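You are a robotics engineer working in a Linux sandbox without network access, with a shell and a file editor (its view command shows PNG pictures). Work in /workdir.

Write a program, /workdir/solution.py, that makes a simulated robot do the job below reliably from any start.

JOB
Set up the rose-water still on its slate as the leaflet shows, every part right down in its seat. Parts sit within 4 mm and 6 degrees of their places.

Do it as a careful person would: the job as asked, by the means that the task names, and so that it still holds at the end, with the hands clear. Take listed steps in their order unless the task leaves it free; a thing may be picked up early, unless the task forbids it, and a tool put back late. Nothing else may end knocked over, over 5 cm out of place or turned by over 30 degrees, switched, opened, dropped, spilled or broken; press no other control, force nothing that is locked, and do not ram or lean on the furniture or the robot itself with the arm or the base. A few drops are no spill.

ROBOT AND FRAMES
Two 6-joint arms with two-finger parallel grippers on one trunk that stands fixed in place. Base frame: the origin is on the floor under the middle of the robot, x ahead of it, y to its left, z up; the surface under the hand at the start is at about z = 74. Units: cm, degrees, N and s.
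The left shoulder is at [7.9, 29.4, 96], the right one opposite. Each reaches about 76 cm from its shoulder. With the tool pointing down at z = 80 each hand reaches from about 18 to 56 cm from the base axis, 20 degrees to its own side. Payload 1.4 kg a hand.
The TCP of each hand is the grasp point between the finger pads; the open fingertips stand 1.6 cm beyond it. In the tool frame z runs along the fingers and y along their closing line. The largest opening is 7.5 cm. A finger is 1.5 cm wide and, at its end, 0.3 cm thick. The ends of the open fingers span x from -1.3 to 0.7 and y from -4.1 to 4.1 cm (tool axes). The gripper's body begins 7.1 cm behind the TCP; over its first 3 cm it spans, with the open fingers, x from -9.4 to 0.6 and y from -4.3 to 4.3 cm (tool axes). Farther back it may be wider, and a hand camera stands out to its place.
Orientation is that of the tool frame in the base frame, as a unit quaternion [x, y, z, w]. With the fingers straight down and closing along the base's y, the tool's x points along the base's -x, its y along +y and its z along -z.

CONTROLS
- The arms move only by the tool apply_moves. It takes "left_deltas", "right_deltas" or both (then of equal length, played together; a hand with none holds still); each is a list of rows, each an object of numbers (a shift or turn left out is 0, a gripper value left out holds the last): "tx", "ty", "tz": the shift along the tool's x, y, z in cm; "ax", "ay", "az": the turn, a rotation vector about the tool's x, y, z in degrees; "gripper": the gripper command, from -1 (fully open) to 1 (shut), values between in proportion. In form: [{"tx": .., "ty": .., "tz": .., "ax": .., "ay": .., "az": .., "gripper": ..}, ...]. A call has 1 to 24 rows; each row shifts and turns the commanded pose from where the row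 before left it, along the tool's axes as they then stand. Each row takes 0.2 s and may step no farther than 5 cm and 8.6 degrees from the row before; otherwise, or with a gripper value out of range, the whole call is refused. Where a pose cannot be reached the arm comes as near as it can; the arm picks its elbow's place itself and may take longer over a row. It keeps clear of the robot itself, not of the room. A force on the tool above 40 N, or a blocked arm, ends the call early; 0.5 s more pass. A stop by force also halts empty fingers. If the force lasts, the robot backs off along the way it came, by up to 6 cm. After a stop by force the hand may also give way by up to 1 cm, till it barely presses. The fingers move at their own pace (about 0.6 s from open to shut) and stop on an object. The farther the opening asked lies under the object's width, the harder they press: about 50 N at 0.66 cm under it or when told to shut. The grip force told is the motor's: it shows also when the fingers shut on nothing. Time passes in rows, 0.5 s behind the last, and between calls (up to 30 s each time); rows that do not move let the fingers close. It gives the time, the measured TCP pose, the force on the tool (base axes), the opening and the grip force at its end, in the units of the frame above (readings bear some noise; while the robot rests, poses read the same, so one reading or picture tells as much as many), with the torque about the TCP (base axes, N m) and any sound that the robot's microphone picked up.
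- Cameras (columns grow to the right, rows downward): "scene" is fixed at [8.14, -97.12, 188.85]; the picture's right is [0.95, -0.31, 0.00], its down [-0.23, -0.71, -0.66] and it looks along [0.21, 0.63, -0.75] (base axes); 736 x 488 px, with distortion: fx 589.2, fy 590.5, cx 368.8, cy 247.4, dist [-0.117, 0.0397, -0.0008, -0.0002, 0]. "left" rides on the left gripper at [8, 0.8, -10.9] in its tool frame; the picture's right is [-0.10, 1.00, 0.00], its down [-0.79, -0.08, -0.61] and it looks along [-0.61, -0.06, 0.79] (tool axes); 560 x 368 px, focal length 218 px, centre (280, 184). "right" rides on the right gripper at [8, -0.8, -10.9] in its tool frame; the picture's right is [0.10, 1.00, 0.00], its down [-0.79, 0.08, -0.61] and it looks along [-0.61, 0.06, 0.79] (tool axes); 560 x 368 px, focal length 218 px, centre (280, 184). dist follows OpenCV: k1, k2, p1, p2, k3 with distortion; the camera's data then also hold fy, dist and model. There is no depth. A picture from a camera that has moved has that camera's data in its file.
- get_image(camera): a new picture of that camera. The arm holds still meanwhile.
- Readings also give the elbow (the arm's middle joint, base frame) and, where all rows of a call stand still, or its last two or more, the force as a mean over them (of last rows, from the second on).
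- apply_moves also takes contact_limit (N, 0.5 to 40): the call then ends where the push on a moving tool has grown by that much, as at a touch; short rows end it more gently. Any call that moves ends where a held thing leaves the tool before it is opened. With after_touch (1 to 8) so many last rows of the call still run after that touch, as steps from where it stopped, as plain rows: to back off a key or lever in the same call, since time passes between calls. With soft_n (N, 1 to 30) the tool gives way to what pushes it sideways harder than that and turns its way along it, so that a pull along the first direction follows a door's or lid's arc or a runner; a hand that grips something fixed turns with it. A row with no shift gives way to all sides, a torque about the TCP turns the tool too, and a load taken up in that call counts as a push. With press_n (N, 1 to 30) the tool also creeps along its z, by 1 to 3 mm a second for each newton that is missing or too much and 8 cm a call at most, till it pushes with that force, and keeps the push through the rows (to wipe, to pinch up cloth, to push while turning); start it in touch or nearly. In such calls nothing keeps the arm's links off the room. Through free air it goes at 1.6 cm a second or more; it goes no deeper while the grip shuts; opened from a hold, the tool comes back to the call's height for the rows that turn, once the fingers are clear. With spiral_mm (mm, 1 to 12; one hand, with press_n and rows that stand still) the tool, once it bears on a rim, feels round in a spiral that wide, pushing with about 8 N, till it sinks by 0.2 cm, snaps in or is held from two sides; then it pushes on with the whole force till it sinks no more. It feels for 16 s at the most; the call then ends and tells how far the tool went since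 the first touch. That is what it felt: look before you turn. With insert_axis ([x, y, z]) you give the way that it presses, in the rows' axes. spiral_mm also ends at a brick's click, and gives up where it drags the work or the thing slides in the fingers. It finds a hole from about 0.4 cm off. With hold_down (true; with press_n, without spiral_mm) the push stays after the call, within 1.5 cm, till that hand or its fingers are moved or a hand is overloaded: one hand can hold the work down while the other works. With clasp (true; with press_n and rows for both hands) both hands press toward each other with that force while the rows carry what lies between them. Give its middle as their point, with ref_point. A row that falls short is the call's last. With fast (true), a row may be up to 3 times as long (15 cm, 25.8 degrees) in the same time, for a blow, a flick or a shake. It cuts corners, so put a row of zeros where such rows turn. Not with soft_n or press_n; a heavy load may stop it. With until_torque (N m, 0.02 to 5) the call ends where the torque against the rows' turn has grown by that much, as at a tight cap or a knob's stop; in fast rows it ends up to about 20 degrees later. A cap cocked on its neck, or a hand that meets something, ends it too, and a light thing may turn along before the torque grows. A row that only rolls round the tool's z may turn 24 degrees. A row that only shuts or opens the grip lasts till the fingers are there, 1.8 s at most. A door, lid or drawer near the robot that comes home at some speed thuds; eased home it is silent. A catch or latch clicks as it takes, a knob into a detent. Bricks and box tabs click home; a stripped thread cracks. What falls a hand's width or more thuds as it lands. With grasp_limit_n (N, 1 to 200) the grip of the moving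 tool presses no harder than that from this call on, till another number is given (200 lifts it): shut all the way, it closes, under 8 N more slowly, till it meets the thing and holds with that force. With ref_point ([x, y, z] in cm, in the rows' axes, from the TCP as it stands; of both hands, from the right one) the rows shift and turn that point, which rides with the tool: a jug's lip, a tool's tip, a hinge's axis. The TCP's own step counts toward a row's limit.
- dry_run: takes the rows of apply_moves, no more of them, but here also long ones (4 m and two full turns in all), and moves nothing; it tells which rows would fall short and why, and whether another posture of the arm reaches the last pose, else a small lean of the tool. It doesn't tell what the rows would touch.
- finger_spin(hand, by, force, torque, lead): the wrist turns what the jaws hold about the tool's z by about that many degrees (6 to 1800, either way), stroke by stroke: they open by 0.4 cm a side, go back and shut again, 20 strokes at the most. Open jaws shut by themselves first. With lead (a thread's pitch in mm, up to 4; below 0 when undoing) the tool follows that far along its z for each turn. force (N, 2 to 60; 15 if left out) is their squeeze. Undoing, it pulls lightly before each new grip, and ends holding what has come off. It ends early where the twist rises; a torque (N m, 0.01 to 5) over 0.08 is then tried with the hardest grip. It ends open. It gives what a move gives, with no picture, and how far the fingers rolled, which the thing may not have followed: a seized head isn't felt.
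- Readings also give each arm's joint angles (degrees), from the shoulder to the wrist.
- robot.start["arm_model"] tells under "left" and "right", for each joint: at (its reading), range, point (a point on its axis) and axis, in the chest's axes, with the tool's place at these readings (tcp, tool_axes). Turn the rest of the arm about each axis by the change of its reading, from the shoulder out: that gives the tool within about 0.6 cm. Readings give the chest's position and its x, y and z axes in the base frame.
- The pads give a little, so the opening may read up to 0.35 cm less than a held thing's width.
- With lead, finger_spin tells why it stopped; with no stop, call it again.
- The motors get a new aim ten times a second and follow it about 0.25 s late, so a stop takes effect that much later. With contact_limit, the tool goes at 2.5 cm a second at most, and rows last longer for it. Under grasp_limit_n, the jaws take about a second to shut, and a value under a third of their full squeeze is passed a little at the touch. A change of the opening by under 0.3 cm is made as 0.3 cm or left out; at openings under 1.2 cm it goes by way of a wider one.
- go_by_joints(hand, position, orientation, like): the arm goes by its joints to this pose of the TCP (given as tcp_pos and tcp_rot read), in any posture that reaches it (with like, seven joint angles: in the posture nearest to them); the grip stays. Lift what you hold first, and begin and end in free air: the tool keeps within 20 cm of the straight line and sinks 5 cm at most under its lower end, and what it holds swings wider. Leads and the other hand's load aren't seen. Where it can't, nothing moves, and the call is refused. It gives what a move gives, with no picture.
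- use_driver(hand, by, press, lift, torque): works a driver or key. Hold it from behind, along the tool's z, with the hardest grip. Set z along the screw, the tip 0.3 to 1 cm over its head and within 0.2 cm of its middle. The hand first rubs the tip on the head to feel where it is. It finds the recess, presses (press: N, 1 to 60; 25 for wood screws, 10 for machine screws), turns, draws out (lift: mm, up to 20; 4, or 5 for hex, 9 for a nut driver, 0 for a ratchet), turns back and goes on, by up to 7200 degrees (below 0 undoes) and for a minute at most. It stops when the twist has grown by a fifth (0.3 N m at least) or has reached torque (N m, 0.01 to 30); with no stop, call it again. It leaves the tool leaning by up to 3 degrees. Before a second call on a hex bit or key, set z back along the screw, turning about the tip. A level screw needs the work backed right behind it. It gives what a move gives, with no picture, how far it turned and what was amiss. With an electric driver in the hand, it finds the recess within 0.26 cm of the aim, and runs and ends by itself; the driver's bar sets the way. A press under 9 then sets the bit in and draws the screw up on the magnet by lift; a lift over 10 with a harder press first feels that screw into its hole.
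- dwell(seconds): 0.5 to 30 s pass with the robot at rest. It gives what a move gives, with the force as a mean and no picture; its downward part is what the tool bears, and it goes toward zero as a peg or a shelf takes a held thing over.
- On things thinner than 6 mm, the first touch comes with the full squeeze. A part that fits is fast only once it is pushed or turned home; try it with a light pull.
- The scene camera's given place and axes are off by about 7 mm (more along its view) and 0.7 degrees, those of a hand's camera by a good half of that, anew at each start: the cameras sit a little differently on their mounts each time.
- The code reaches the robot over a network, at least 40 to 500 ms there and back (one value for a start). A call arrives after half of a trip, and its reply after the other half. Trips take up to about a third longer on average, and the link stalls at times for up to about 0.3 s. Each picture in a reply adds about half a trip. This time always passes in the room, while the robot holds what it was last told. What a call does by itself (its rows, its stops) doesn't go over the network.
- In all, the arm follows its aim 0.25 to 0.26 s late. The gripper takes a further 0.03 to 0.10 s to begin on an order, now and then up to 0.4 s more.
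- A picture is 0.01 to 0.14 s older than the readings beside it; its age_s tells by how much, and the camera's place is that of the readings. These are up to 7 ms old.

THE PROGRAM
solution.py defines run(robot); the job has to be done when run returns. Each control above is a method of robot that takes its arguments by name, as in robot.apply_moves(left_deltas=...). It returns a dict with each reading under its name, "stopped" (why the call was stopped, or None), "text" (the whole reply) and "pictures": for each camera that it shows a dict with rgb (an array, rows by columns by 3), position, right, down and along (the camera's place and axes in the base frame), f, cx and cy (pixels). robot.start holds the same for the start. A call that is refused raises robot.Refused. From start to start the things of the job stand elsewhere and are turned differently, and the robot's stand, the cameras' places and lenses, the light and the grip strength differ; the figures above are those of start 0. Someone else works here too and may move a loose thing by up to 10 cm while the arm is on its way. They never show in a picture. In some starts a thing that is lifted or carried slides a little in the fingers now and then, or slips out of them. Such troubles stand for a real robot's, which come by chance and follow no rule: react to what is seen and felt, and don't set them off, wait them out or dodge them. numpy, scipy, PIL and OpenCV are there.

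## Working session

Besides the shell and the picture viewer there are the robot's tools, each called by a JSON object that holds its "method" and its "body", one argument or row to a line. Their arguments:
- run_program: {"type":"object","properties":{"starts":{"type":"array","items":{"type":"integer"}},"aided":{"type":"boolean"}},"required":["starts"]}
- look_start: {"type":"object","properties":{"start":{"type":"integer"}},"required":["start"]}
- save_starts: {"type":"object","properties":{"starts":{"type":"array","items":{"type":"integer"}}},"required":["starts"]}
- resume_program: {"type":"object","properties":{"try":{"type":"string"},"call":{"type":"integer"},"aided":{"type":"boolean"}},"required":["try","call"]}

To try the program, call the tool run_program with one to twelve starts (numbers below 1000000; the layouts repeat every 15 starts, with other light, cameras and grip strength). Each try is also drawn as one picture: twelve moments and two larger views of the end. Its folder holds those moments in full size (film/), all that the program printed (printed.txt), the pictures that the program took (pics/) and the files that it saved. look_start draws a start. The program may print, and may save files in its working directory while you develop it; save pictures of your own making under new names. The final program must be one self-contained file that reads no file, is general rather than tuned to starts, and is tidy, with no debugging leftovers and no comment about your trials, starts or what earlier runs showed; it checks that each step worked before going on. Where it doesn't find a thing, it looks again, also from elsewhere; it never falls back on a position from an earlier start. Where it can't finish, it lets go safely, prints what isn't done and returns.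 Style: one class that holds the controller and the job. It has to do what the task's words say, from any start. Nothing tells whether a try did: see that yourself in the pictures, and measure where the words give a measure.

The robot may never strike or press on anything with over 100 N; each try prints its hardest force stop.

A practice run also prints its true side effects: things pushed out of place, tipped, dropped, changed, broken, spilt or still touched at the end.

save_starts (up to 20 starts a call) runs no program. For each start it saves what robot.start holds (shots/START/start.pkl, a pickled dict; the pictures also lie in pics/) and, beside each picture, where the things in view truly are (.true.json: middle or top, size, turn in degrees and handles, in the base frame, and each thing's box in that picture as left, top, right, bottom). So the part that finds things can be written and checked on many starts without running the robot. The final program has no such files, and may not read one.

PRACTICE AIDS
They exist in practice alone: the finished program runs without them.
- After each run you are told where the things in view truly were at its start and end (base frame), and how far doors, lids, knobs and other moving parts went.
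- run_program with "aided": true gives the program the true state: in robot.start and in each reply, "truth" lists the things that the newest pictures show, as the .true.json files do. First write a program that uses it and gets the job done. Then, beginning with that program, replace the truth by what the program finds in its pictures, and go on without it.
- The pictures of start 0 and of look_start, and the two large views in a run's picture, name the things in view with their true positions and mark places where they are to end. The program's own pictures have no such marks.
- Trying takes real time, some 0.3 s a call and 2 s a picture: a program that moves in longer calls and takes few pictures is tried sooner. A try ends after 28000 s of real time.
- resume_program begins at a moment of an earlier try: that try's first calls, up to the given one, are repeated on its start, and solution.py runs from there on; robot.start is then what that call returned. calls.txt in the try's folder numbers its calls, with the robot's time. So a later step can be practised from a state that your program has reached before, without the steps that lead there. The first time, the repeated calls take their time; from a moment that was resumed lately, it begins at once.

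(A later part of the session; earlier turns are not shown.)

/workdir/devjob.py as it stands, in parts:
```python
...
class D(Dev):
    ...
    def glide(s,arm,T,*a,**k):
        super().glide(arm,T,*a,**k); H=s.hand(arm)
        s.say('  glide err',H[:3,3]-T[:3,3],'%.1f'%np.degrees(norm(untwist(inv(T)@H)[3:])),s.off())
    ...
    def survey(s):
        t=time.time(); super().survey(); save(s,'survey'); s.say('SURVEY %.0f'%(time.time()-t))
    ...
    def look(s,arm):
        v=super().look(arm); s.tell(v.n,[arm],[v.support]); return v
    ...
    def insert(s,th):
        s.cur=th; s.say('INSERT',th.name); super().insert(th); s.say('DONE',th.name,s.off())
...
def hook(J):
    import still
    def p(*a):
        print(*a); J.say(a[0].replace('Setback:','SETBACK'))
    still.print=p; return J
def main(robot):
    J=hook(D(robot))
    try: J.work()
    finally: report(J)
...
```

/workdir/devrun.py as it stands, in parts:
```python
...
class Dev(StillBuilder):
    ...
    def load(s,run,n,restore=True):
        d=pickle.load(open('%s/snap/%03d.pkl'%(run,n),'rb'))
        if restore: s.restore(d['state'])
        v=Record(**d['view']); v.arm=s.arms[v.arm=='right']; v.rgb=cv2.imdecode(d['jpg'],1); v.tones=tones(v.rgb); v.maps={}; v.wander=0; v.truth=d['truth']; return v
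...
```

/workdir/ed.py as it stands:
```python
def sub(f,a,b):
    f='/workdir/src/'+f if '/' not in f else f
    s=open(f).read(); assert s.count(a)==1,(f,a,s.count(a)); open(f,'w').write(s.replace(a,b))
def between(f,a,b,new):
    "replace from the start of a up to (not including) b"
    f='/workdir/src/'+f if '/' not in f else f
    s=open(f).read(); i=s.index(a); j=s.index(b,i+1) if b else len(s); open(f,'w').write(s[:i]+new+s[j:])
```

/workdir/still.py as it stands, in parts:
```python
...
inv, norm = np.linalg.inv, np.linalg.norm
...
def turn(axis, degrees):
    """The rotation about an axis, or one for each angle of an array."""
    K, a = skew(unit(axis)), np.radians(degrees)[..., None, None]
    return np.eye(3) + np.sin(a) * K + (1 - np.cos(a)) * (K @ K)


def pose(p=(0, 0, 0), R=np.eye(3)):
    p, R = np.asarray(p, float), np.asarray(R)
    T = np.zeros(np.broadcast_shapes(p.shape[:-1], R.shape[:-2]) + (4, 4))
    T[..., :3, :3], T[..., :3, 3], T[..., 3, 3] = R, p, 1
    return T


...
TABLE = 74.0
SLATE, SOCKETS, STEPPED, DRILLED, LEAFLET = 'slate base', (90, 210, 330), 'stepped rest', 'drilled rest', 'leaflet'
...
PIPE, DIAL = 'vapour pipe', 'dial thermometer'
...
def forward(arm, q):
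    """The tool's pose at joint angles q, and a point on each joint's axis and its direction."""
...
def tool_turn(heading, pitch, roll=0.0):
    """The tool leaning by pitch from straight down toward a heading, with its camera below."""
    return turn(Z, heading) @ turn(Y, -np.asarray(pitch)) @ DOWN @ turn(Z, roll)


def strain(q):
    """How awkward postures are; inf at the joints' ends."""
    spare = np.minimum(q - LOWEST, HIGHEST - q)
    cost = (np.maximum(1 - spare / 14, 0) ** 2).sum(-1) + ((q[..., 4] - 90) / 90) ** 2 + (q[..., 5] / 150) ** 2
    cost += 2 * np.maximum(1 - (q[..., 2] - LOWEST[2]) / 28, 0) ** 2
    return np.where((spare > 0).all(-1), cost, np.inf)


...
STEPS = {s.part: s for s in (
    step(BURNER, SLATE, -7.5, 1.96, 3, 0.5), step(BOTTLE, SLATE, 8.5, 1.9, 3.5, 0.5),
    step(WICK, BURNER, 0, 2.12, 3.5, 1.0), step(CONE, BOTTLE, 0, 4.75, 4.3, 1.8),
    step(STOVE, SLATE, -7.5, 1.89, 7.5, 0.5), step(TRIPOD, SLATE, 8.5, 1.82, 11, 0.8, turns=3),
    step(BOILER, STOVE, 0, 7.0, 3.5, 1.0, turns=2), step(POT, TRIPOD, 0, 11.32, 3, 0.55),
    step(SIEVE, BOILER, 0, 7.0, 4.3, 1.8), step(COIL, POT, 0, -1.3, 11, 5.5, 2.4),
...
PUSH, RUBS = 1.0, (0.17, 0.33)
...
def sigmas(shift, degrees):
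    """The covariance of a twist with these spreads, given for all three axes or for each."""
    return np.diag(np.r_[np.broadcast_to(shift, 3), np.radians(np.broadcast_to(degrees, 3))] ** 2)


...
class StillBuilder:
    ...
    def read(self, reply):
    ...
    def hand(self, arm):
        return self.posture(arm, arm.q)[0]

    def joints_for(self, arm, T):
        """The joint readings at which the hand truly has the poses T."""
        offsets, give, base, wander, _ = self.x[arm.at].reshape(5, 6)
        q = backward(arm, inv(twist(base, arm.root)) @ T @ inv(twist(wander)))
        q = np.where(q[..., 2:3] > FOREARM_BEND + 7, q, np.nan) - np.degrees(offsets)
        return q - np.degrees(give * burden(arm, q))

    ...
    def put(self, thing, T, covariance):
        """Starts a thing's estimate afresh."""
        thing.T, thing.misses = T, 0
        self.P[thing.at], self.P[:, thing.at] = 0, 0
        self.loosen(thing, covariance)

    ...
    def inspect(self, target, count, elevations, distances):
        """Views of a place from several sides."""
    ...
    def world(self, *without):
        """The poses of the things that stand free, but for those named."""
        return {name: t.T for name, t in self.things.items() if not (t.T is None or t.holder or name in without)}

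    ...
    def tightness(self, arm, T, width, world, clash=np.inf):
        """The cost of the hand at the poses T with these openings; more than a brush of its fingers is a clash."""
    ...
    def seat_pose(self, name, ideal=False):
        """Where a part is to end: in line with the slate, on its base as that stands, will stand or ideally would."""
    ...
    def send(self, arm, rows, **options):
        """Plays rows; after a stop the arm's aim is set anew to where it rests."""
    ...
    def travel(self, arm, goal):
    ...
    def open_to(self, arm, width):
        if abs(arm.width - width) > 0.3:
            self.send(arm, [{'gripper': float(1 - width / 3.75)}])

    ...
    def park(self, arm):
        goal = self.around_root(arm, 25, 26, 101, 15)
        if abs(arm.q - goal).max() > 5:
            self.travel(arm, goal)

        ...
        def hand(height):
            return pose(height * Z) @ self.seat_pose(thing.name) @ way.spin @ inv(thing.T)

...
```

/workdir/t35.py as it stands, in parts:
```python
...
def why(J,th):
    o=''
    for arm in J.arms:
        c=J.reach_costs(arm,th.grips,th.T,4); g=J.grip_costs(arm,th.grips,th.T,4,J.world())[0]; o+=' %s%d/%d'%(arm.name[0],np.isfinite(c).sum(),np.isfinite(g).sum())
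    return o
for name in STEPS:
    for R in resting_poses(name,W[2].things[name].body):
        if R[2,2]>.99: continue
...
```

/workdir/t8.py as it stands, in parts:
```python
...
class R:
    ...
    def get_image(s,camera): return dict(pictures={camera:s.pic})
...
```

```bash
cd /workdir && cat > sunkdev.py <<'E'
from devjob import *
def dial(robot,cam='scene'):
    r=robot.get_image(camera=cam); o=[o for o in r.get('truth',[]) if o['name']==DIAL]
    return (o[0] if o else None)
def seeded(robot,cls=D):
    "a builder for a layout-8 start with all but the thermometer seated"
    J=hook(cls(robot))
    d=pickle.load(open(sorted(glob.glob('/workdir/runs/0[345]*_start[0-9]*/snap/survey.pkl'),key=lambda f:(int(f.split('start')[1].split('/')[0])%15!=8,f))[0],'rb'))
    J.inland=d['inland'].astype(float)
    J.put(J.things[SLATE],pose([59.8,0,74],turn(Z,-90)),sigmas(.02,.05))
    J.put(J.things[STEPPED],pose([40,.5,74],turn(Z,-86)),sigmas([.3,.3,.02],[.05,.05,1]))
    for n in (LEAFLET,DRILLED): J.put(J.things[n],J.things[SLATE].T@inv(d['things'][SLATE][0])@d['things'][n][0],sigmas([.3,.3,.02],[.05,.05,1]))
    for n in list(STEPS)[:-1]:
        J.put(J.things[n],J.seat_pose(n),sigmas(.1,.4)); J.seated.append(n)
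    return J
def probe(robot):
    for k in range(3):
        t=robot.dwell(seconds=5)['time_s']; print(t,dial(robot))
    J=seeded(robot); a=J.arms[0]
    def track():
        t0=robot.dwell(seconds=.5)['time_s']; p0=np.array(dial(robot)['centre']); t1=robot.dwell(seconds=10)['time_s']; p1=np.array(dial(robot)['centre'])
        return t1,p1,(p1-p0)/(t1-t0)
    J.glide(a,pose(8*Z)@J.hand(a)); J.look(a); J.park(a); J.look(a)
    t1,p,v=track(); print(t1,p,v)
    for vv in J.inspect(p,3,[58,45,70],[30,36,44]): pass
    for b in J.arms: J.park(b)
    t1,p,_=track()
    a=J.arms[1]; J.open_to(a,7.4)
    def at(dt,h): return pose(np.r_[(p+v*(J.t+dt-t1))[:2],TABLE+h],tool_turn(0,20))@pose([-.3,0,-1.58])
    J.travel(a,J.joints_for(a,at(10,6))); J.look(a)
    J.glide(a,at(6,2)); J.look(a); o=J.truth[DIAL]; print(J.t,o['centre'],p+v*(J.t-t1)); t1,p=J.t,np.array(o['centre'])
    J.glide(a,at(4,0),.4,PUSH); J.look(a)
    J.send(a,[{'gripper':1.}],grasp_limit_n=25); print('width',a.width); J.look(a); print(J.truth[DIAL])
    for h in (1,1,1,2):
        try: J.glide(a,pose(h*Z)@J.hand(a),.5)
        except Setback as e: print(e)
        J.look(a); print('width',a.width,J.last['right_ft_force'],J.hand(a)[:3,3],J.truth[DIAL])
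E
cat > solution.py <<'E'
import sys; sys.path.insert(0,'/workdir')
from sunkdev import *
def run(robot): probe(robot)
E
ls runs/0[345]*_start*/snap/survey.pkl | awk -F'start|/' '$3%15==8'
```

```text
runs/032_start53/snap/survey.pkl
runs/032_start68/snap/survey.pkl
runs/032_start83/snap/survey.pkl
runs/032_start98/snap/survey.pkl
runs/052_start113/snap/survey.pkl
```

```bash
cd /workdir && sed -i "s#d=pickle.load(open(sorted.*#d=pickle.load(open('/workdir/runs/052_start113/snap/survey.pkl','rb'))#" sunkdev.py && python3 -c "import sunkdev"
```

```text
(no output)
```

{"method": "resume_program", "body": {
  "try": "054_start128",
  "call": 487,
  "aided": true
}}

```text
start 128: the program crashed; ended at 1000 s after 6 calls; force stops 0; side effects: still gauge does not stay where it was left; picture: runs/055_start128/film.png
truly, at the start (base frame, cm): spirit burner middle [40.0, 17.7, 75.6], turned -115.0 degrees; wick holder middle [73.6, -22.6, 77.9], turned -101.0 degrees; black stove ring middle [69.1, 25.7, 78.0], turned -68.0 degrees; copper boiler middle [52.4, 43.4, 78.4], turned -86.0 degrees; petal sieve middle [53.7, 22.3, 75.4], turned 174.0 degrees; petal column middle [39.8, 42.3, 76.9], turned -164.0 degrees; copper helmet middle [40.2, 27.4, 77.4], turned -82.0 degrees; receiving bottle middle [39.4, -19.1, 77.3], turned 116.0 degrees; steel drip cone middle [76.1, -39.6, 75.3], turned 71.0 degrees; black tripod middle [46.0, -44.9, 79.9], turned 84.0 degrees; cooler pot middle [44.1, -30.1, 77.8], turned -76.0 degrees; cooling coil middle [59.0, -48.0, 79.9], turned -99.0 degrees; vapour pipe middle [40.0, 0.5, 79.7], turned -86.0 degrees; dial thermometer middle [48.5, -10.5, 75.5], turned 76.0 degrees; stepped rest middle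 [40.0, 0.5, 77.4], turned -86.0 degrees; slate base middle [59.8, 0.0, 75.3], turned -90.0 degrees
truly, at the end (base frame, cm): spirit burner middle [59.8, 7.5, 77.4], turned -125.0 degrees; wick holder middle [59.8, 7.5, 79.4], turned -71.0 degrees; black stove ring middle [59.7, 7.5, 79.8], turned -85.0 degrees; copper boiler middle [59.7, 7.4, 87.2], turned -91.0 degrees; petal column middle [59.6, 7.5, 93.7], turned 157.0 degrees; copper helmet middle [59.6, 7.6, 99.2], turned -101.0 degrees; receiving bottle middle [59.9, -8.4, 79.1], turned 118.0 degrees; steel drip cone middle [59.9, -8.3, 82.5], turned 95.0 degrees; black tripod middle [59.8, -8.4, 81.7], turned 150.0 degrees; cooler pot middle [59.7, -8.5, 90.8], turned -77.0 degrees; cooling coil middle [59.7, -8.5, 91.7], turned -53.0 degrees; vapour pipe middle [59.7, -0.5, 101.5], turned -90.0 degrees; dial thermometer middle [48.7, -9.0, 73.0], turned 79.0 degrees; slate base middle [59.8, 0.0, 75.3], turned -90.0 degrees; stepped rest middle [39.8, 0.6, 77.4], turned -87.0 degrees; drilled rest middle [72.3, -28.2, 75.7], turned -99.0 degrees
987.3 {'name': 'dial thermometer', 'centre': [48.5, -10.1, 73.0], 'size': [3.5, 3.5, 3.1], 'yaw': 78.0, 'tilt': 0, 'foot_top_z': [71.4, 74.5]}
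993.4 {'name': 'dial thermometer', 'centre': [48.6, -9.6, 73.0], 'size': [3.5, 3.5, 3.1], 'yaw': 79.0, 'tilt': 0, 'foot_top_z': [71.4, 74.5]}
999.4 {'name': 'dial thermometer', 'centre': [48.7, -9.0, 73.0], 'size': [3.5, 3.5, 3.1], 'yaw': 79.0, 'tilt': 0, 'foot_top_z': [71.4, 74.5]}
Traceback (most recent call last):
  File "solution.py", line 3, in run
    def run(robot): probe(robot)
                    ~~~~~^^^^^^^
  File "/workdir/sunkdev.py", line 19, in probe
    J=seeded(robot); a=J.arms[0]
  File "/workdir/sunkdev.py", line 7, in seeded
    J=hook(cls(robot))
           ~~~^^^^^^^
  File "/workdir/devjob.py", line 9, in __init__
    s.log=open('log.txt','w'); super().__init__(robot)
                               ~~~~~~~~~~~~~~~~^^^^^^^
  File "/workdir/devrun.py", line 6, in __init__
    s.nshot=0; s.t=0; s.calls=[]; s.truth={}; super().__init__(robot); os.makedirs('snap',exist_ok=True)
                                              ~~~~~~~~~~~~~~~~^^^^^^^
  File "/workdir/still.py", line 859, in __init__
    arm.mount = inv(forward(arm, arm.q)[0]) @ self.camera_reading(robot.start['pictures'][arm.name])
                                                                  ~~~~~~~~~~~~~~~~~~~~~~~^^^^^^^^^^
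KeyError: 'left'
```

```bash
cd /workdir && python3 - <<'E'
from ed import sub
s=open('sunkdev.py').read()
s=s.replace("    J=hook(cls(robot))\n","    robot.start['pictures']={c:robot.get_image(camera=c)['pictures'][c] for c in ('left','right')}\n    J=hook(cls(robot))\n").replace("for k in range(3):\n        t=robot","for k in range(1):\n        t=robot")
s=s.replace("    return J\n","""    for arm in J.arms:
        T=forward(arm,arm.q)[0]; q=arm.q
        J.read(robot.go_by_joints(hand=arm.name,position=T[:3,3].tolist(),like=np.insert(q,2,0).tolist(),orientation=Rotation.from_matrix(T[:3,:3]).as_quat().tolist())); arm.aim=q
    return J
""")
open('sunkdev.py','w').write(s)
E
python3 -c "import sunkdev"
```

```text
(no output)
```

{"method": "resume_program", "body": {
  "try": "054_start128",
  "call": 487,
  "aided": true
}}

```text
start 128: the program ran to its end; ended at 1082 s after 43 calls; force stops 0; side effects: still helmet on the floor; picture: runs/056_start128/film.png
truly, at the start (base frame, cm): spirit burner middle [40.0, 17.7, 75.6], turned -115.0 degrees; wick holder middle [73.6, -22.6, 77.9], turned -101.0 degrees; black stove ring middle [69.1, 25.7, 78.0], turned -68.0 degrees; copper boiler middle [52.4, 43.4, 78.4], turned -86.0 degrees; petal sieve middle [53.7, 22.3, 75.4], turned 174.0 degrees; petal column middle [39.8, 42.3, 76.9], turned -164.0 degrees; copper helmet middle [40.2, 27.4, 77.4], turned -82.0 degrees; receiving bottle middle [39.4, -19.1, 77.3], turned 116.0 degrees; steel drip cone middle [76.1, -39.6, 75.3], turned 71.0 degrees; black tripod middle [46.0, -44.9, 79.9], turned 84.0 degrees; cooler pot middle [44.1, -30.1, 77.8], turned -76.0 degrees; cooling coil middle [59.0, -48.0, 79.9], turned -99.0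 degrees; vapour pipe middle [40.0, 0.5, 79.7], turned -86.0 degrees; dial thermometer middle [48.5, -10.5, 75.5], turned 76.0 degrees; stepped rest middle [40.0, 0.5, 77.4], turned -86.0 degrees; slate base middle [59.8, 0.0, 75.3], turned -90.0 degrees
truly, at the end (base frame, cm): spirit burner middle [59.8, 7.5, 77.4], turned -125.0 degrees; wick holder middle [59.8, 7.5, 79.4], turned -71.0 degrees; black stove ring middle [59.7, 7.5, 79.8], turned -84.0 degrees; copper boiler middle [59.7, 7.5, 87.2], turned -90.0 degrees; petal sieve middle [59.7, 7.5, 91.2], turned 135.0 degrees; petal column middle [70.1, 19.8, 77.0], turned 77.0 degrees; copper helmet middle [96.3, 73.6, 3.4], turned -30.0 degrees; receiving bottle middle [59.9, -8.3, 79.2], turned 118.0 degrees; steel drip cone middle [60.2, -7.9, 82.8], turned 98.0 degrees; black tripod middle [61.3, -5.9, 82.2], turned 150.0 degrees; cooler pot middle [72.8, 12.2, 78.2], turned -60.0 degrees; cooling coil middle [71.7, 11.6, 78.0], turned -62.0 degrees; vapour pipe middle [75.5, 15.4, 74.8], turned -60.0 degrees; dial thermometer middle [49.1, -2.5, 73.0], turned 85.0 degrees; slate base middle [59.8, 0.0, 75.3], turned -90.0 degrees; stepped rest middle [39.8, 0.6, 77.4], turned -87.0 degrees
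987.3 {'name': 'dial thermometer', 'centre': [48.5, -10.1, 73.0], 'size': [3.5, 3.5, 3.1], 'yaw': 78.0, 'tilt': 0, 'foot_top_z': [71.4, 74.5]}
1022.2 [48.9 -7.1 73. ] [0.01 0.08 0.  ]
1062.8 [49.1, -4.0, 73.0] [49.28 -4.04 73.  ]
width 0.0
{'name': 'dial thermometer', 'centre': [49.2, -3.1, 73.0], 'size': [3.5, 3.5, 3.1], 'yaw': 84.0, 'tilt': 0, 'foot_top_z': [71.5, 74.6]}
width 0.0 [-0.3, 0.6, -1.4] [53.36 -1.7  80.28] {'name': 'dial thermometer', 'centre': [49.2, -2.9, 73.0], 'size': [3.5, 3.5, 3.1], 'yaw': 84.0, 'tilt': 0, 'foot_top_z': [71.5, 74.6]}
width 0.0 [-0.2, -0.2, -1.6] [53.38 -1.68 80.78] {'name': 'dial thermometer', 'centre': [49.2, -2.8, 73.0], 'size': [3.5, 3.5, 3.1], 'yaw': 84.0, 'tilt': 0, 'foot_top_z': [71.4, 74.5]}
width 0.0 [1.2, 0.6, -2.0] [53.48 -1.63 81.5 ] {'name': 'dial thermometer', 'centre': [49.1, -2.7, 73.0], 'size': [3.5, 3.5, 3.1], 'yaw': 85.0, 'tilt': 0, 'foot_top_z': [71.5, 74.6]}
width 0.0 [-0.5, -0.4, -1.1] [53.48 -1.61 83.25] {'name': 'dial thermometer', 'centre': [49.2, -2.5, 73.0], 'size': [3.5, 3.5, 3.1], 'yaw': 85.0, 'tilt': 0, 'foot_top_z': [71.5, 74.6]}
```

```bash
cd /workdir && cat runs/056_start128/log.txt | cut -c1-200
```

```text
  glide err [-0.06 -0.02 -0.19] 0.3 
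 look 1 l  
 look 2 l  
 look 3 r  
 look 4 r  
 look 5 r  
 look 6 r  
  glide err [ 0.3  -0.51  1.96] 3.1 
 look 7 r  
  glide err [ 1.13 -0.77  3.36] 7.1 
 look 8 r  
 look 9 r   trip:0.11/105 cone:0.15/34
  glide err [ 0.39  0.03 -0.4 ] 0.5 
 look 10 r   base:0.23/300 trip:0.09/115 cone:0.19/36
  glide err [ 0.11  0.04 -0.45] 0.1 
 look 11 r   trip:0.10/125 bott:0.33/62 cone:0.21/48
  glide err [ 0.16  0.04 -0.14] 0.2 
 look 12 r   trip:0.11/146 cone:0.18/50
  glide err [ 0.02  0.   -0.2 ] 0.2 
 look 13 r   trip:0.08/195 cone:0.20/47
```

View /workdir/runs/056_start128/film.png

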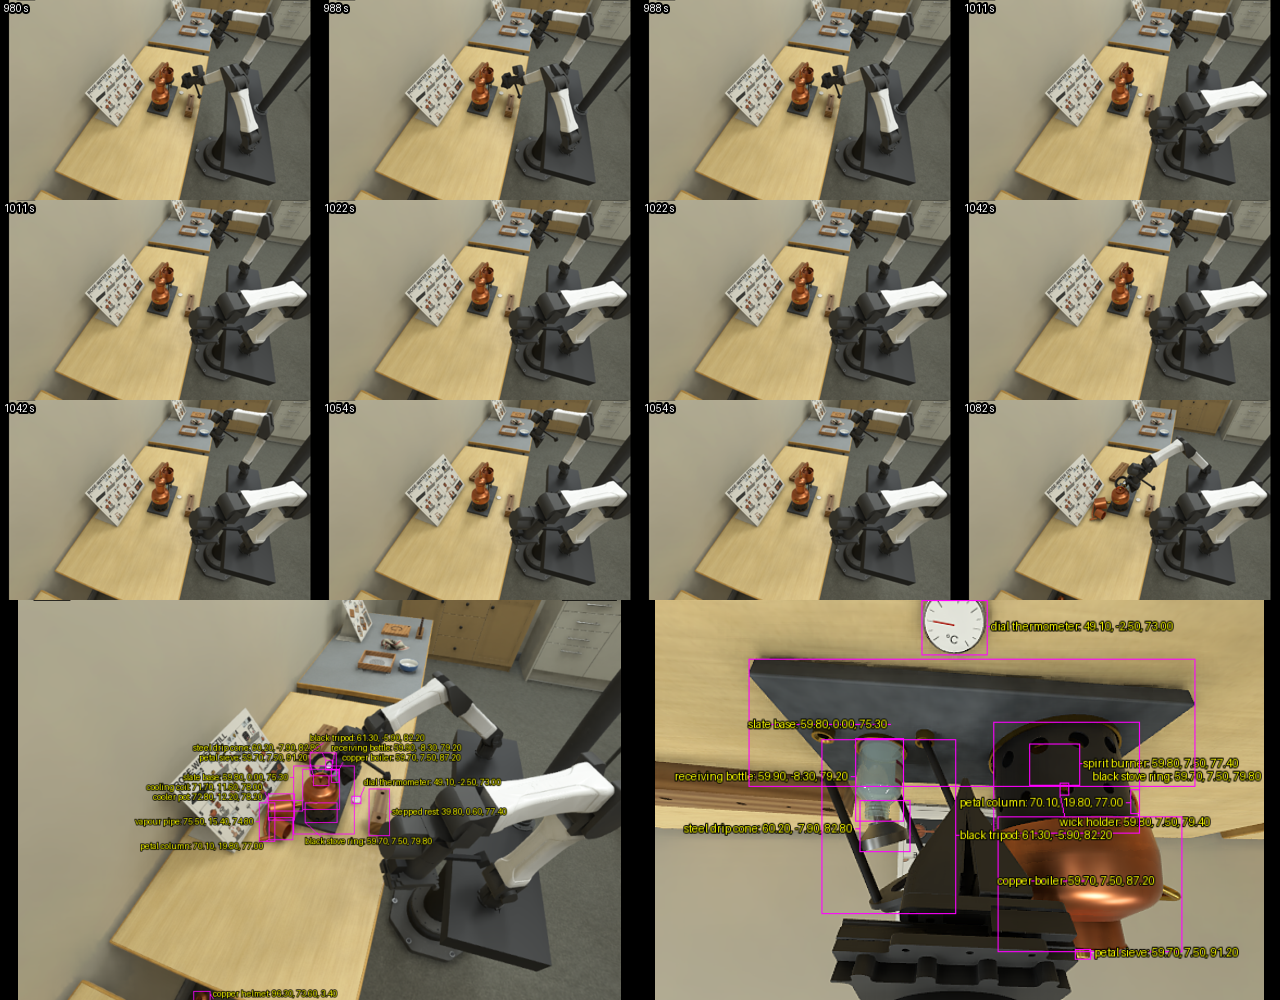

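```bash
cd /workdir && python3 - <<'E'
s=open('sunkdev.py').read()
s=s.replace("""    a=J.arms[1]; J.open_to(a,7.4)
    def at(dt,h): return pose(np.r_[(p+v*(J.t+dt-t1))[:2],TABLE+h],tool_turn(0,20))@pose([-.3,0,-1.58])
""","""    def at(dt,h,R=None): return pose(np.r_[(p+v*(J.t+dt-t1))[:2],TABLE+h+.15],R0 if R is None else R)@pose([-.3,0,-1.58])
    C=[]
    for a in J.arms:
        for hd in range(-90,91,10):
            for pt in (25,35,45,55):
                R=tool_turn(hd,pt); C.append((sum(J.tightness(a,np.array([at(dt,h,R) for dt in (10,25) for h in (.6,3,6)]),np.full(6,7.4),J.world()))+strain(J.joints_for(a,at(20,0,R))),a.name,hd,pt))
    C=sorted(c for c in C if np.isfinite(c[0])); print(C[:4]); a=J.arms[C[0][1]=='right']; R0=tool_turn(*C[0][2:]); J.open_to(a,7.4)
""").replace("J.last['right_ft_force']","J.last[a.name+'_ft_force']")
open('sunkdev.py','w').write(s)
E
python3 -c "import sunkdev"
```

```text
(no output)
```

{"method": "resume_program", "body": {
  "try": "054_start128",
  "call": 487,
  "aided": true
}}

```text
start 128: the program ran to its end; ended at 1079 s after 43 calls; force stops 0; side effects: none; picture: runs/057_start128/film.png
truly, at the start (base frame, cm): spirit burner middle [40.0, 17.7, 75.6], turned -115.0 degrees; wick holder middle [73.6, -22.6, 77.9], turned -101.0 degrees; black stove ring middle [69.1, 25.7, 78.0], turned -68.0 degrees; copper boiler middle [52.4, 43.4, 78.4], turned -86.0 degrees; petal sieve middle [53.7, 22.3, 75.4], turned 174.0 degrees; petal column middle [39.8, 42.3, 76.9], turned -164.0 degrees; copper helmet middle [40.2, 27.4, 77.4], turned -82.0 degrees; receiving bottle middle [39.4, -19.1, 77.3], turned 116.0 degrees; steel drip cone middle [76.1, -39.6, 75.3], turned 71.0 degrees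; black tripod middle [46.0, -44.9, 79.9], turned 84.0 degrees; cooler pot middle [44.1, -30.1, 77.8], turned -76.0 degrees; cooling coil middle [59.0, -48.0, 79.9], turned -99.0 degrees; vapour pipe middle [40.0, 0.5, 79.7], turned -86.0 degrees; dial thermometer middle [48.5, -10.5, 75.5], turned 76.0 degrees; stepped rest middle [40.0, 0.5, 77.4], turned -86.0 degrees; slate base middle [59.8, 0.0, 75.3], turned -90.0 degrees
truly, at the end (base frame, cm): spirit burner middle [59.8, 7.5, 77.4], turned -125.0 degrees; black stove ring middle [59.7, 7.5, 79.8], turned -85.0 degrees; copper boiler middle [59.7, 7.4, 87.2], turned -91.0 degrees; petal column middle [59.6, 7.5, 93.7], turned 157.0 degrees; copper helmet middle [59.6, 7.6, 99.2], turned -101.0 degrees; receiving bottle middle [59.9, -8.4, 79.1], turned 118.0 degrees; steel drip cone middle [59.9, -8.3, 82.5], turned 95.0 degrees; black tripod middle [59.8, -8.4, 81.7], turned 150.0 degrees; cooler pot middle [59.7, -8.5, 90.8], turned -77.0 degrees; cooling coil middle [59.7, -8.5, 91.7], turned -53.0 degrees; vapour pipe middle [59.7, -0.5, 101.5], turned -90.0 degrees; dial thermometer middle [77.6, 6.6, 75.6], turned -19.0 degrees; stepped rest middle [39.8, 0.6, 77.4], turned -87.0 degrees; slate base middle [59.8, 0.0, 75.3], turned -90.0 degrees; drilled rest middle [72.3, -28.2, 75.7], turned -99.0 degrees; leaflet middle [89.5, 10.7, 87.3], turned -94.0 degrees
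987.3 {'name': 'dial thermometer', 'centre': [48.5, -10.1, 73.0], 'size': [3.5, 3.5, 3.1], 'yaw': 78.0, 'tilt': 0, 'foot_top_z': [71.4, 74.5]}
1021.9 [48.9 -7.1 73. ] [0.   0.08 0.  ]
[(np.float64(0.9194931059275877), 'right', 20, 45), (np.float64(0.9492326427912118), 'right', 30, 45), (np.float64(0.9946313285155476), 'right', 10, 45), (np.float64(1.129323762897947), 'right', 0, 45)]
1062.3 [49.1, -4.1, 73.0] [49.2  -4.02 73.  ]
width 0.0
{'name': 'dial thermometer', 'centre': [77.6, 6.6, 75.6], 'size': [3.5, 3.5, 3.1], 'yaw': -19.0, 'tilt': 180, 'foot_top_z': [74.0, 77.1]}
width 0.0 [1.2, 0.0, -1.4] [48.18 -4.05 76.56] {'name': 'dial thermometer', 'centre': [77.6, 6.6, 75.6], 'size': [3.5, 3.5, 3.1], 'yaw': -19.0, 'tilt': 180, 'foot_top_z': [74.0, 77.1]}
width 0.0 [-0.5, -0.9, -1.7] [48.06 -4.03 77.42] {'name': 'dial thermometer', 'centre': [77.6, 6.6, 75.6], 'size': [3.5, 3.5, 3.1], 'yaw': -19.0, 'tilt': 180, 'foot_top_z': [74.0, 77.1]}
width 0.0 [-1.1, -0.7, -2.3] [48.04 -4.03 78.36] {'name': 'dial thermometer', 'centre': [77.6, 6.6, 75.6], 'size': [3.5, 3.5, 3.1], 'yaw': -19.0, 'tilt': 180, 'foot_top_z': [74.0, 77.1]}
width 0.0 [0.2, -0.4, -1.7] [48.08 -4.01 80.28] {'name': 'dial thermometer', 'centre': [77.6, 6.6, 75.6], 'size': [3.5, 3.5, 3.1], 'yaw': -19.0, 'tilt': 180, 'foot_top_z': [74.0, 77.1]}
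```

```bash
cd /workdir && cat > solution.py <<'E'
import sys; sys.path.insert(0,'/workdir')
from devjob import *
def run(robot): main(robot)
E
df -h /workdir | tail -1; du -sh runs; cat sm.py
```

```text
/dev/vda        252G   13G   69G  16% /
12G	runs
"summary of run logs"
import sys,glob,re
for r in sorted(sum([glob.glob('/workdir/runs/%s*'%a) for a in sys.argv[1:]],[])):
    out=[]; n=0
    for l in open(r+'/log.txt'):
        w=l.split() or ['']
        if w[0]=='look': n+=len(w[2]); last=w[1]
        if w[0]=='SURVEY': out.append('survey %s/%d'%(w[1],n)); n=0
        if w[0]=='PICK': m=re.search(r'(\w+) (left|right) cost (\S+) pitch (\d+) (\w+)',l); out.append('%s:%s%s/%s%s'%(m[1][:4],m[2][0],m[3],m[4],{'insert':'','set_down':'S','put_aside':'P','pass_on':'H'}[m[5]])); n=0
        if w[0]=='DONE': out[-1]+='=%d'%n
        if w[0]=='LOSE': out.append('LOSE-'+w[2][:4])
        if w[0]=='DROP': out.append('\n  DROP'+l[l.index('['):].strip().replace(' ','_').replace('__','_'))
        if w[0]=='FOUND': out.append('FOUND(t%s/%s %s)'%(l.split(']')[1].split()[0],w[-1],l.split(']')[1].split()[1]))
        if w[0]=='ASIDE': out.append('ASIDE')
        if w[0]=='GIVEUP': out.append('GIVEUP')
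        if w[0]=='SETBACK' and 'practice' not in l: out.append('[%s@%s]'%(l[8:70].strip(),last))
    print(r.split('/')[-1],' '.join(out))
```

{"method": "run_program", "body": {
  "starts": [124,139,129,130,131,132],
  "aided": true
}}

```text
start 124: the program ran to its end; ended at 937 s after 502 calls; force stops 0; side effects: none; picture: runs/058_start124/film.png
truly, at the start (base frame, cm): spirit burner middle [37.7, 3.2, 75.6], turned -111.0 degrees; wick holder middle [64.8, -35.7, 77.9], turned -93.0 degrees; black stove ring middle [66.6, 18.6, 78.0], turned -88.0 degrees; copper boiler middle [55.3, 39.7, 78.4], turned 41.0 degrees; petal sieve middle [52.6, 22.3, 75.4], turned 173.0 degrees; petal column middle [56.0, 13.7, 76.9], turned -86.0 degrees; copper helmet middle [42.1, 18.6, 77.4], turned 109.0 degrees; receiving bottle middle [47.7, -22.2, 77.3], turned 24.0 degrees; steel drip cone middle [73.5, -15.0, 75.9], turned 73.0 degrees; black tripod middle [48.0, -52.0, 79.9], turned -150.0 degrees; cooler pot middle [53.5, -34.8, 77.8], turned -98.0 degrees; cooling coil middle [38.8, -39.0, 79.9], turned 92.0 degrees; vapour pipe middle [39.5, -18.3, 79.7], turned -82.0 degrees; dial thermometer middle [73.6, -52.5, 75.5], turned 156.0 degrees; stepped rest middle [39.5, -18.3, 77.4], turned -82.0 degrees; drilled rest middle [64.4, -45.4, 75.7], turned -93.0 degrees
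truly, at the end (base frame, cm): spirit burner middle [59.8, -2.4, 77.4], turned -133.0 degrees; black stove ring middle [59.8, -2.6, 79.8], turned -107.0 degrees; copper boiler middle [59.8, -2.6, 87.2], turned -92.0 degrees; petal column middle [59.8, -2.6, 93.7], turned -67.0 degrees; copper helmet middle [59.8, -2.5, 99.2], turned 99.0 degrees; receiving bottle middle [59.8, -18.4, 79.1], turned 28.0 degrees; steel drip cone middle [59.8, -18.3, 82.5], turned 53.0 degrees; black tripod middle [59.8, -18.4, 81.7], turned -90.0 degrees; cooler pot middle [59.8, -18.5, 90.8], turned -64.0 degrees; cooling coil middle [59.8, -18.5, 91.7], turned 116.0 degrees; vapour pipe middle [59.8, -10.5, 101.5], turned -90.0 degrees; dial thermometer middle [59.7, -2.4, 106.6], turned -144.0 degrees; stepped rest middle [39.3, -18.3, 77.4], turned -82.0 degrees; drilled rest middle [64.4, -45.4, 75.7], turned -92.0 degrees
The still is set up.
CHECK all good looks 199

start 139: the program ran to its end; ended at 1005 s after 524 calls; force stops 0; side effects: none; picture: runs/058_start139/film.png
truly, at the start (base frame, cm): spirit burner middle [37.7, 3.2, 75.6], turned -111.0 degrees; wick holder middle [64.8, -35.7, 77.9], turned -93.0 degrees; black stove ring middle [66.6, 18.6, 78.0], turned -88.0 degrees; copper boiler middle [55.3, 39.7, 78.4], turned 41.0 degrees; petal sieve middle [52.6, 22.3, 75.4], turned 173.0 degrees; petal column middle [56.0, 13.7, 76.9], turned -86.0 degrees; copper helmet middle [42.1, 18.6, 77.4], turned 109.0 degrees; receiving bottle middle [47.7, -22.2, 77.3], turned 24.0 degrees; steel drip cone middle [73.5, -15.0, 75.9], turned 73.0 degrees; black tripod middle [48.0, -52.0, 79.9], turned -150.0 degrees; cooler pot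 middle [53.5, -34.8, 77.8], turned -98.0 degrees; cooling coil middle [38.8, -39.0, 79.9], turned 92.0 degrees; vapour pipe middle [39.5, -18.3, 79.7], turned -82.0 degrees; dial thermometer middle [73.6, -52.5, 75.5], turned 156.0 degrees; stepped rest middle [39.5, -18.3, 77.4], turned -82.0 degrees; drilled rest middle [64.4, -45.4, 75.7], turned -93.0 degrees
truly, at the end (base frame, cm): spirit burner middle [59.7, -2.5, 77.4], turned -126.0 degrees; black stove ring middle [59.8, -2.6, 79.8], turned -108.0 degrees; copper boiler middle [59.7, -2.5, 87.2], turned -91.0 degrees; petal column middle [59.6, -2.5, 93.7], turned -72.0 degrees; copper helmet middle [59.6, -2.4, 99.2], turned 99.0 degrees; receiving bottle middle [59.9, -18.5, 79.1], turned 25.0 degrees; steel drip cone middle [60.0, -18.3, 82.5], turned 55.0 degrees; black tripod middle [59.8, -18.5, 81.7], turned -90.0 degrees; cooler pot middle [59.7, -18.4, 90.8], turned -65.0 degrees; cooling coil middle [59.7, -18.4, 91.7], turned 116.0 degrees; vapour pipe middle [59.7, -10.4, 101.5], turned -90.0 degrees; dial thermometer middle [59.7, -2.5, 106.6], turned -176.0 degrees; stepped rest middle [39.3, -18.3, 77.4], turned -82.0 degrees; drilled rest middle [64.3, -45.4, 75.7], turned -92.0 degrees
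Setback: the stepped rest isn't where it was.
The still is set up.
CHECK all good looks 206

start 129: the program ran to its end; ended at 1251 s after 544 calls; force stops 0; side effects: none; picture: runs/058_start129/film.png
truly, at the start (base frame, cm): spirit burner middle [46.1, 14.9, 75.6], turned -92.0 degrees; wick holder middle [68.1, -25.1, 77.9], turned -79.0 degrees; black stove ring middle [67.1, 22.4, 78.0], turned -86.0 degrees; copper boiler middle [49.2, 39.2, 78.4], turned -41.0 degrees; petal sieve middle [55.6, 16.5, 75.4], turned 7.0 degrees; petal column middle [73.8, 35.6, 76.9], turned -179.0 degrees; copper helmet middle [43.9, 23.6, 77.4], turned -92.0 degrees; receiving bottle middle [44.1, -18.9, 77.3], turned -12.0 degrees; steel drip cone middle [52.5, -30.7, 75.9], turned -9.0 degrees; black tripod middle [52.8, -46.2, 79.9], turned 32.0 degrees; cooler pot middle [38.0, -36.9, 77.8], turned 131.0 degrees; cooling coil middle [72.1, -55.8, 79.9], turned 94.0 degrees; vapour pipe middle [44.2, -1.1, 79.7], turned -68.0 degrees; dial thermometer middle [51.4, -23.7, 75.5], turned -59.0 degrees
truly, at the end (base frame, cm): black stove ring middle [59.8, 2.6, 79.8], turned -106.0 degrees; copper boiler middle [59.8, 2.6, 87.2], turned -90.0 degrees; petal column middle [59.8, 2.6, 93.7], turned 166.0 degrees; copper helmet middle [59.8, 2.6, 99.2], turned -110.0 degrees; receiving bottle middle [59.8, -13.4, 79.1], turned -8.0 degrees; steel drip cone middle [59.9, -13.4, 82.5], turned 33.0 degrees; black tripod middle [59.9, -13.5, 81.7], turned 30.0 degrees; cooler pot middle [59.8, -13.4, 90.8], turned 162.0 degrees; cooling coil middle [59.8, -13.4, 91.7], turned 139.0 degrees; vapour pipe middle [59.8, -5.4, 101.5],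 turned -90.0 degrees; dial thermometer middle [59.7, 2.6, 106.6], turned -38.0 degrees
Setback: the right arm was stopped: stopped in row 6 (right hand): the held thing left the tool; the commanded pose is now the measured one.
Setback: the stepped rest isn't where it was.
The still is set up.
CHECK all good looks 213

start 130: the program ran to its end; ended at 1034 s after 497 calls; force stops 0; side effects: none; picture: runs/058_start130/film.png
truly, at the start (base frame, cm): spirit burner middle [46.8, 19.3, 75.6], turned 5.0 degrees; black stove ring middle [59.2, 21.1, 78.0], turned -90.0 degrees; copper boiler middle [42.4, 34.9, 78.4], turned -78.0 degrees; petal sieve middle [69.0, 6.7, 75.4], turned -19.0 degrees; petal column middle [72.2, 30.3, 76.9], turned -21.0 degrees; copper helmet middle [35.3, 22.3, 77.4], turned -93.0 degrees; receiving bottle middle [32.3, -31.1, 77.3], turned 138.0 degrees; steel drip cone middle [54.0, -46.1, 75.9], turned -88.0 degrees; black tripod middle [40.2, -46.2, 79.9], turned 55.0 degrees; cooler pot middle [46.9, -28.3, 77.8], turned 149.0 degrees; cooling coil middle [69.9, -48.7, 79.9], turned -60.0 degrees; vapour pipe middle [34.7, -7.6, 79.7], turned -98.0 degrees; dial thermometer middle [69.0, -6.2, 75.5], turned -31.0 degrees; stepped rest middle [34.7, -7.6, 77.4], turned -98.0 degrees; slate base middle [54.8, -5.0, 75.3], turned -90.0 degrees; drilled rest middle [66.0, -34.8, 75.7], turned -92.0 degrees
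truly, at the end (base frame, cm): black stove ring middle [54.8, 2.6, 79.8], turned -121.0 degrees; copper boiler middle [54.8, 2.7, 87.2], turned -92.0 degrees; petal column middle [54.8, 2.7, 93.7], turned -53.0 degrees; copper helmet middle [54.8, 2.6, 99.2], turned -131.0 degrees; receiving bottle middle [54.8, -13.5, 79.1], turned 127.0 degrees; steel drip cone middle [54.9, -13.5, 82.5], turned -18.0 degrees; black tripod middle [54.9, -13.4, 81.7], turned 150.0 degrees; cooler pot middle [54.8, -13.4, 90.8], turned -172.0 degrees; cooling coil middle [54.8, -13.5, 91.7], turned -34.0 degrees; vapour pipe middle [54.8, -5.4, 101.5], turned -90.0 degrees; dial thermometer middle [54.7, 2.5, 106.6], turned -48.0 degrees; drilled rest middle [66.0, -34.8, 75.7], turned -91.0 degrees; stepped rest middle [34.7, -7.6, 77.4], turned -98.0 degrees
The still is set up.
CHECK all good looks 197

start 131: the program ran to its end; ended at 2326 s after 1052 calls; force stops 0; side effects: none; picture: runs/058_start131/film.png
truly, at the start (base frame, cm): spirit burner middle [41.9, 22.5, 75.6], turned -13.0 degrees; wick holder middle [61.8, -12.0, 77.9], turned -90.0 degrees; black stove ring middle [62.5, 37.8, 78.0], turned 8.0 degrees; copper boiler middle [46.6, 42.5, 78.4], turned -79.0 degrees; petal sieve middle [47.8, 58.0, 75.4], turned 143.0 degrees; petal column middle [79.1, 40.3, 76.9], turned -148.0 degrees; copper helmet middle [33.3, 39.7, 77.4], turned -92.0 degrees; receiving bottle middle [39.2, -16.6, 77.3], turned -5.0 degrees; steel drip cone middle [61.7, -39.7, 75.9], turned -18.0 degrees; black tripod middle [37.9, -32.5, 79.9], turned 123.0 degrees; cooler pot middle [48.8, -14.9, 77.8], turned 140.0 degrees; cooling coil middle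 [69.7, -10.2, 79.9], turned -92.0 degrees; vapour pipe middle [34.9, 5.1, 79.7], turned -93.0 degrees; dial thermometer middle [69.2, -23.4, 75.5], turned 164.0 degrees; stepped rest middle [34.9, 5.1, 77.4], turned -93.0 degrees; slate base middle [54.8, 10.0, 75.3], turned -90.0 degrees
truly, at the end (base frame, cm): black stove ring middle [54.8, 17.5, 79.8], turned -8.0 degrees; copper boiler middle [54.8, 17.5, 87.2], turned -90.0 degrees; petal column middle [54.8, 17.6, 93.7], turned 110.0 degrees; copper helmet middle [54.8, 17.5, 99.2], turned 91.0 degrees; black tripod middle [54.8, 1.5, 81.7], turned 150.0 degrees; cooler pot middle [54.7, 1.5, 90.8], turned 129.0 degrees; cooling coil middle [54.7, 1.5, 91.7], turned -82.0 degrees; vapour pipe middle [54.7, 9.5, 101.5], turned -90.0 degrees; dial thermometer middle [54.7, 17.5, 106.6], turned -108.0 degrees; stepped rest middle [33.2, 5.3, 77.4], turned -89.0 degrees
Setback: the left arm was stopped: stopped in row 5 (left hand): the held thing left the tool; the commanded pose is now the measured one.
Setback: the dial thermometer isn't where it was.
Setback: the copper helmet seems to have left its seat.
Setback: the copper helmet seems to have left its seat.
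Setback: the copper helmet isn't where it was.
Setback: the copper helmet isn't where it was.
Setback: the petal column seems to have left its seat.
Setback: the petal column seems to have left its seat.
The still is set up.
CHECK all good looks 400

start 132: the program ran to its end; ended at 982 s after 542 calls; force stops 0; side effects: none; picture: runs/058_start132/film.png
truly, at the start (base frame, cm): spirit burner middle [42.5, 20.6, 75.6], turned -102.0 degrees; wick holder middle [61.6, -15.0, 77.9], turned -90.0 degrees; black stove ring middle [57.4, 30.6, 78.0], turned -112.0 degrees; copper boiler middle [40.7, 56.5, 78.4], turned 46.0 degrees; petal sieve middle [62.1, 52.3, 75.4], turned 145.0 degrees; petal column middle [77.8, 42.0, 76.9], turned -118.0 degrees; copper helmet middle [33.4, 24.3, 77.4], turned 6.0 degrees; receiving bottle middle [42.4, 4.7, 77.3], turned -76.0 degrees; steel drip cone middle [55.8, -21.2, 75.9], turned -139.0 degrees; black tripod middle [46.3, -33.1, 79.9], turned -72.0 degrees; cooler pot middle [44.9, -16.2, 77.8], turned 7.0 degrees; cooling coil middle [77.5, -25.1, 79.9], turned -172.0 degrees; vapour pipe middle [34.9, 1.4, 79.7], turned -83.0 degrees; dial thermometer middle [30.5, -22.0, 75.5], turned -160.0 degrees; stepped rest middle [34.9, 1.4, 77.4], turned -83.0 degrees; slate base middle [54.8, 5.0, 75.3], turned -90.0 degrees
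truly, at the end (base frame, cm): black stove ring middle [54.9, 12.5, 79.8], turned -130.0 degrees; copper boiler middle [54.8, 12.5, 87.2], turned -90.0 degrees; petal column middle [54.8, 12.4, 93.7], turned -153.0 degrees; copper helmet middle [54.7, 12.4, 99.2], turned 6.0 degrees; receiving bottle middle [54.9, -3.5, 79.1], turned -126.0 degrees; steel drip cone middle [54.8, -3.6, 82.5], turned -119.0 degrees; black tripod middle [54.9, -3.5, 81.7], turned -90.0 degrees; cooler pot middle [54.9, -3.5, 90.8], turned 10.0 degrees; cooling coil middle [54.9, -3.5, 91.7], turned -141.0 degrees; vapour pipe middle [54.8, 4.5, 101.5], turned -89.0 degrees; dial thermometer middle [54.7, 12.4, 106.6], turned -119.0 degrees; drilled rest middle [61.5, -24.7, 75.7], turned -90.0 degrees
Setback: the left arm was stopped: stopped in row 7 (left hand): the held thing left the tool; the commanded pose is now the measured one.
The still is set up.
CHECK all good looks 216
```

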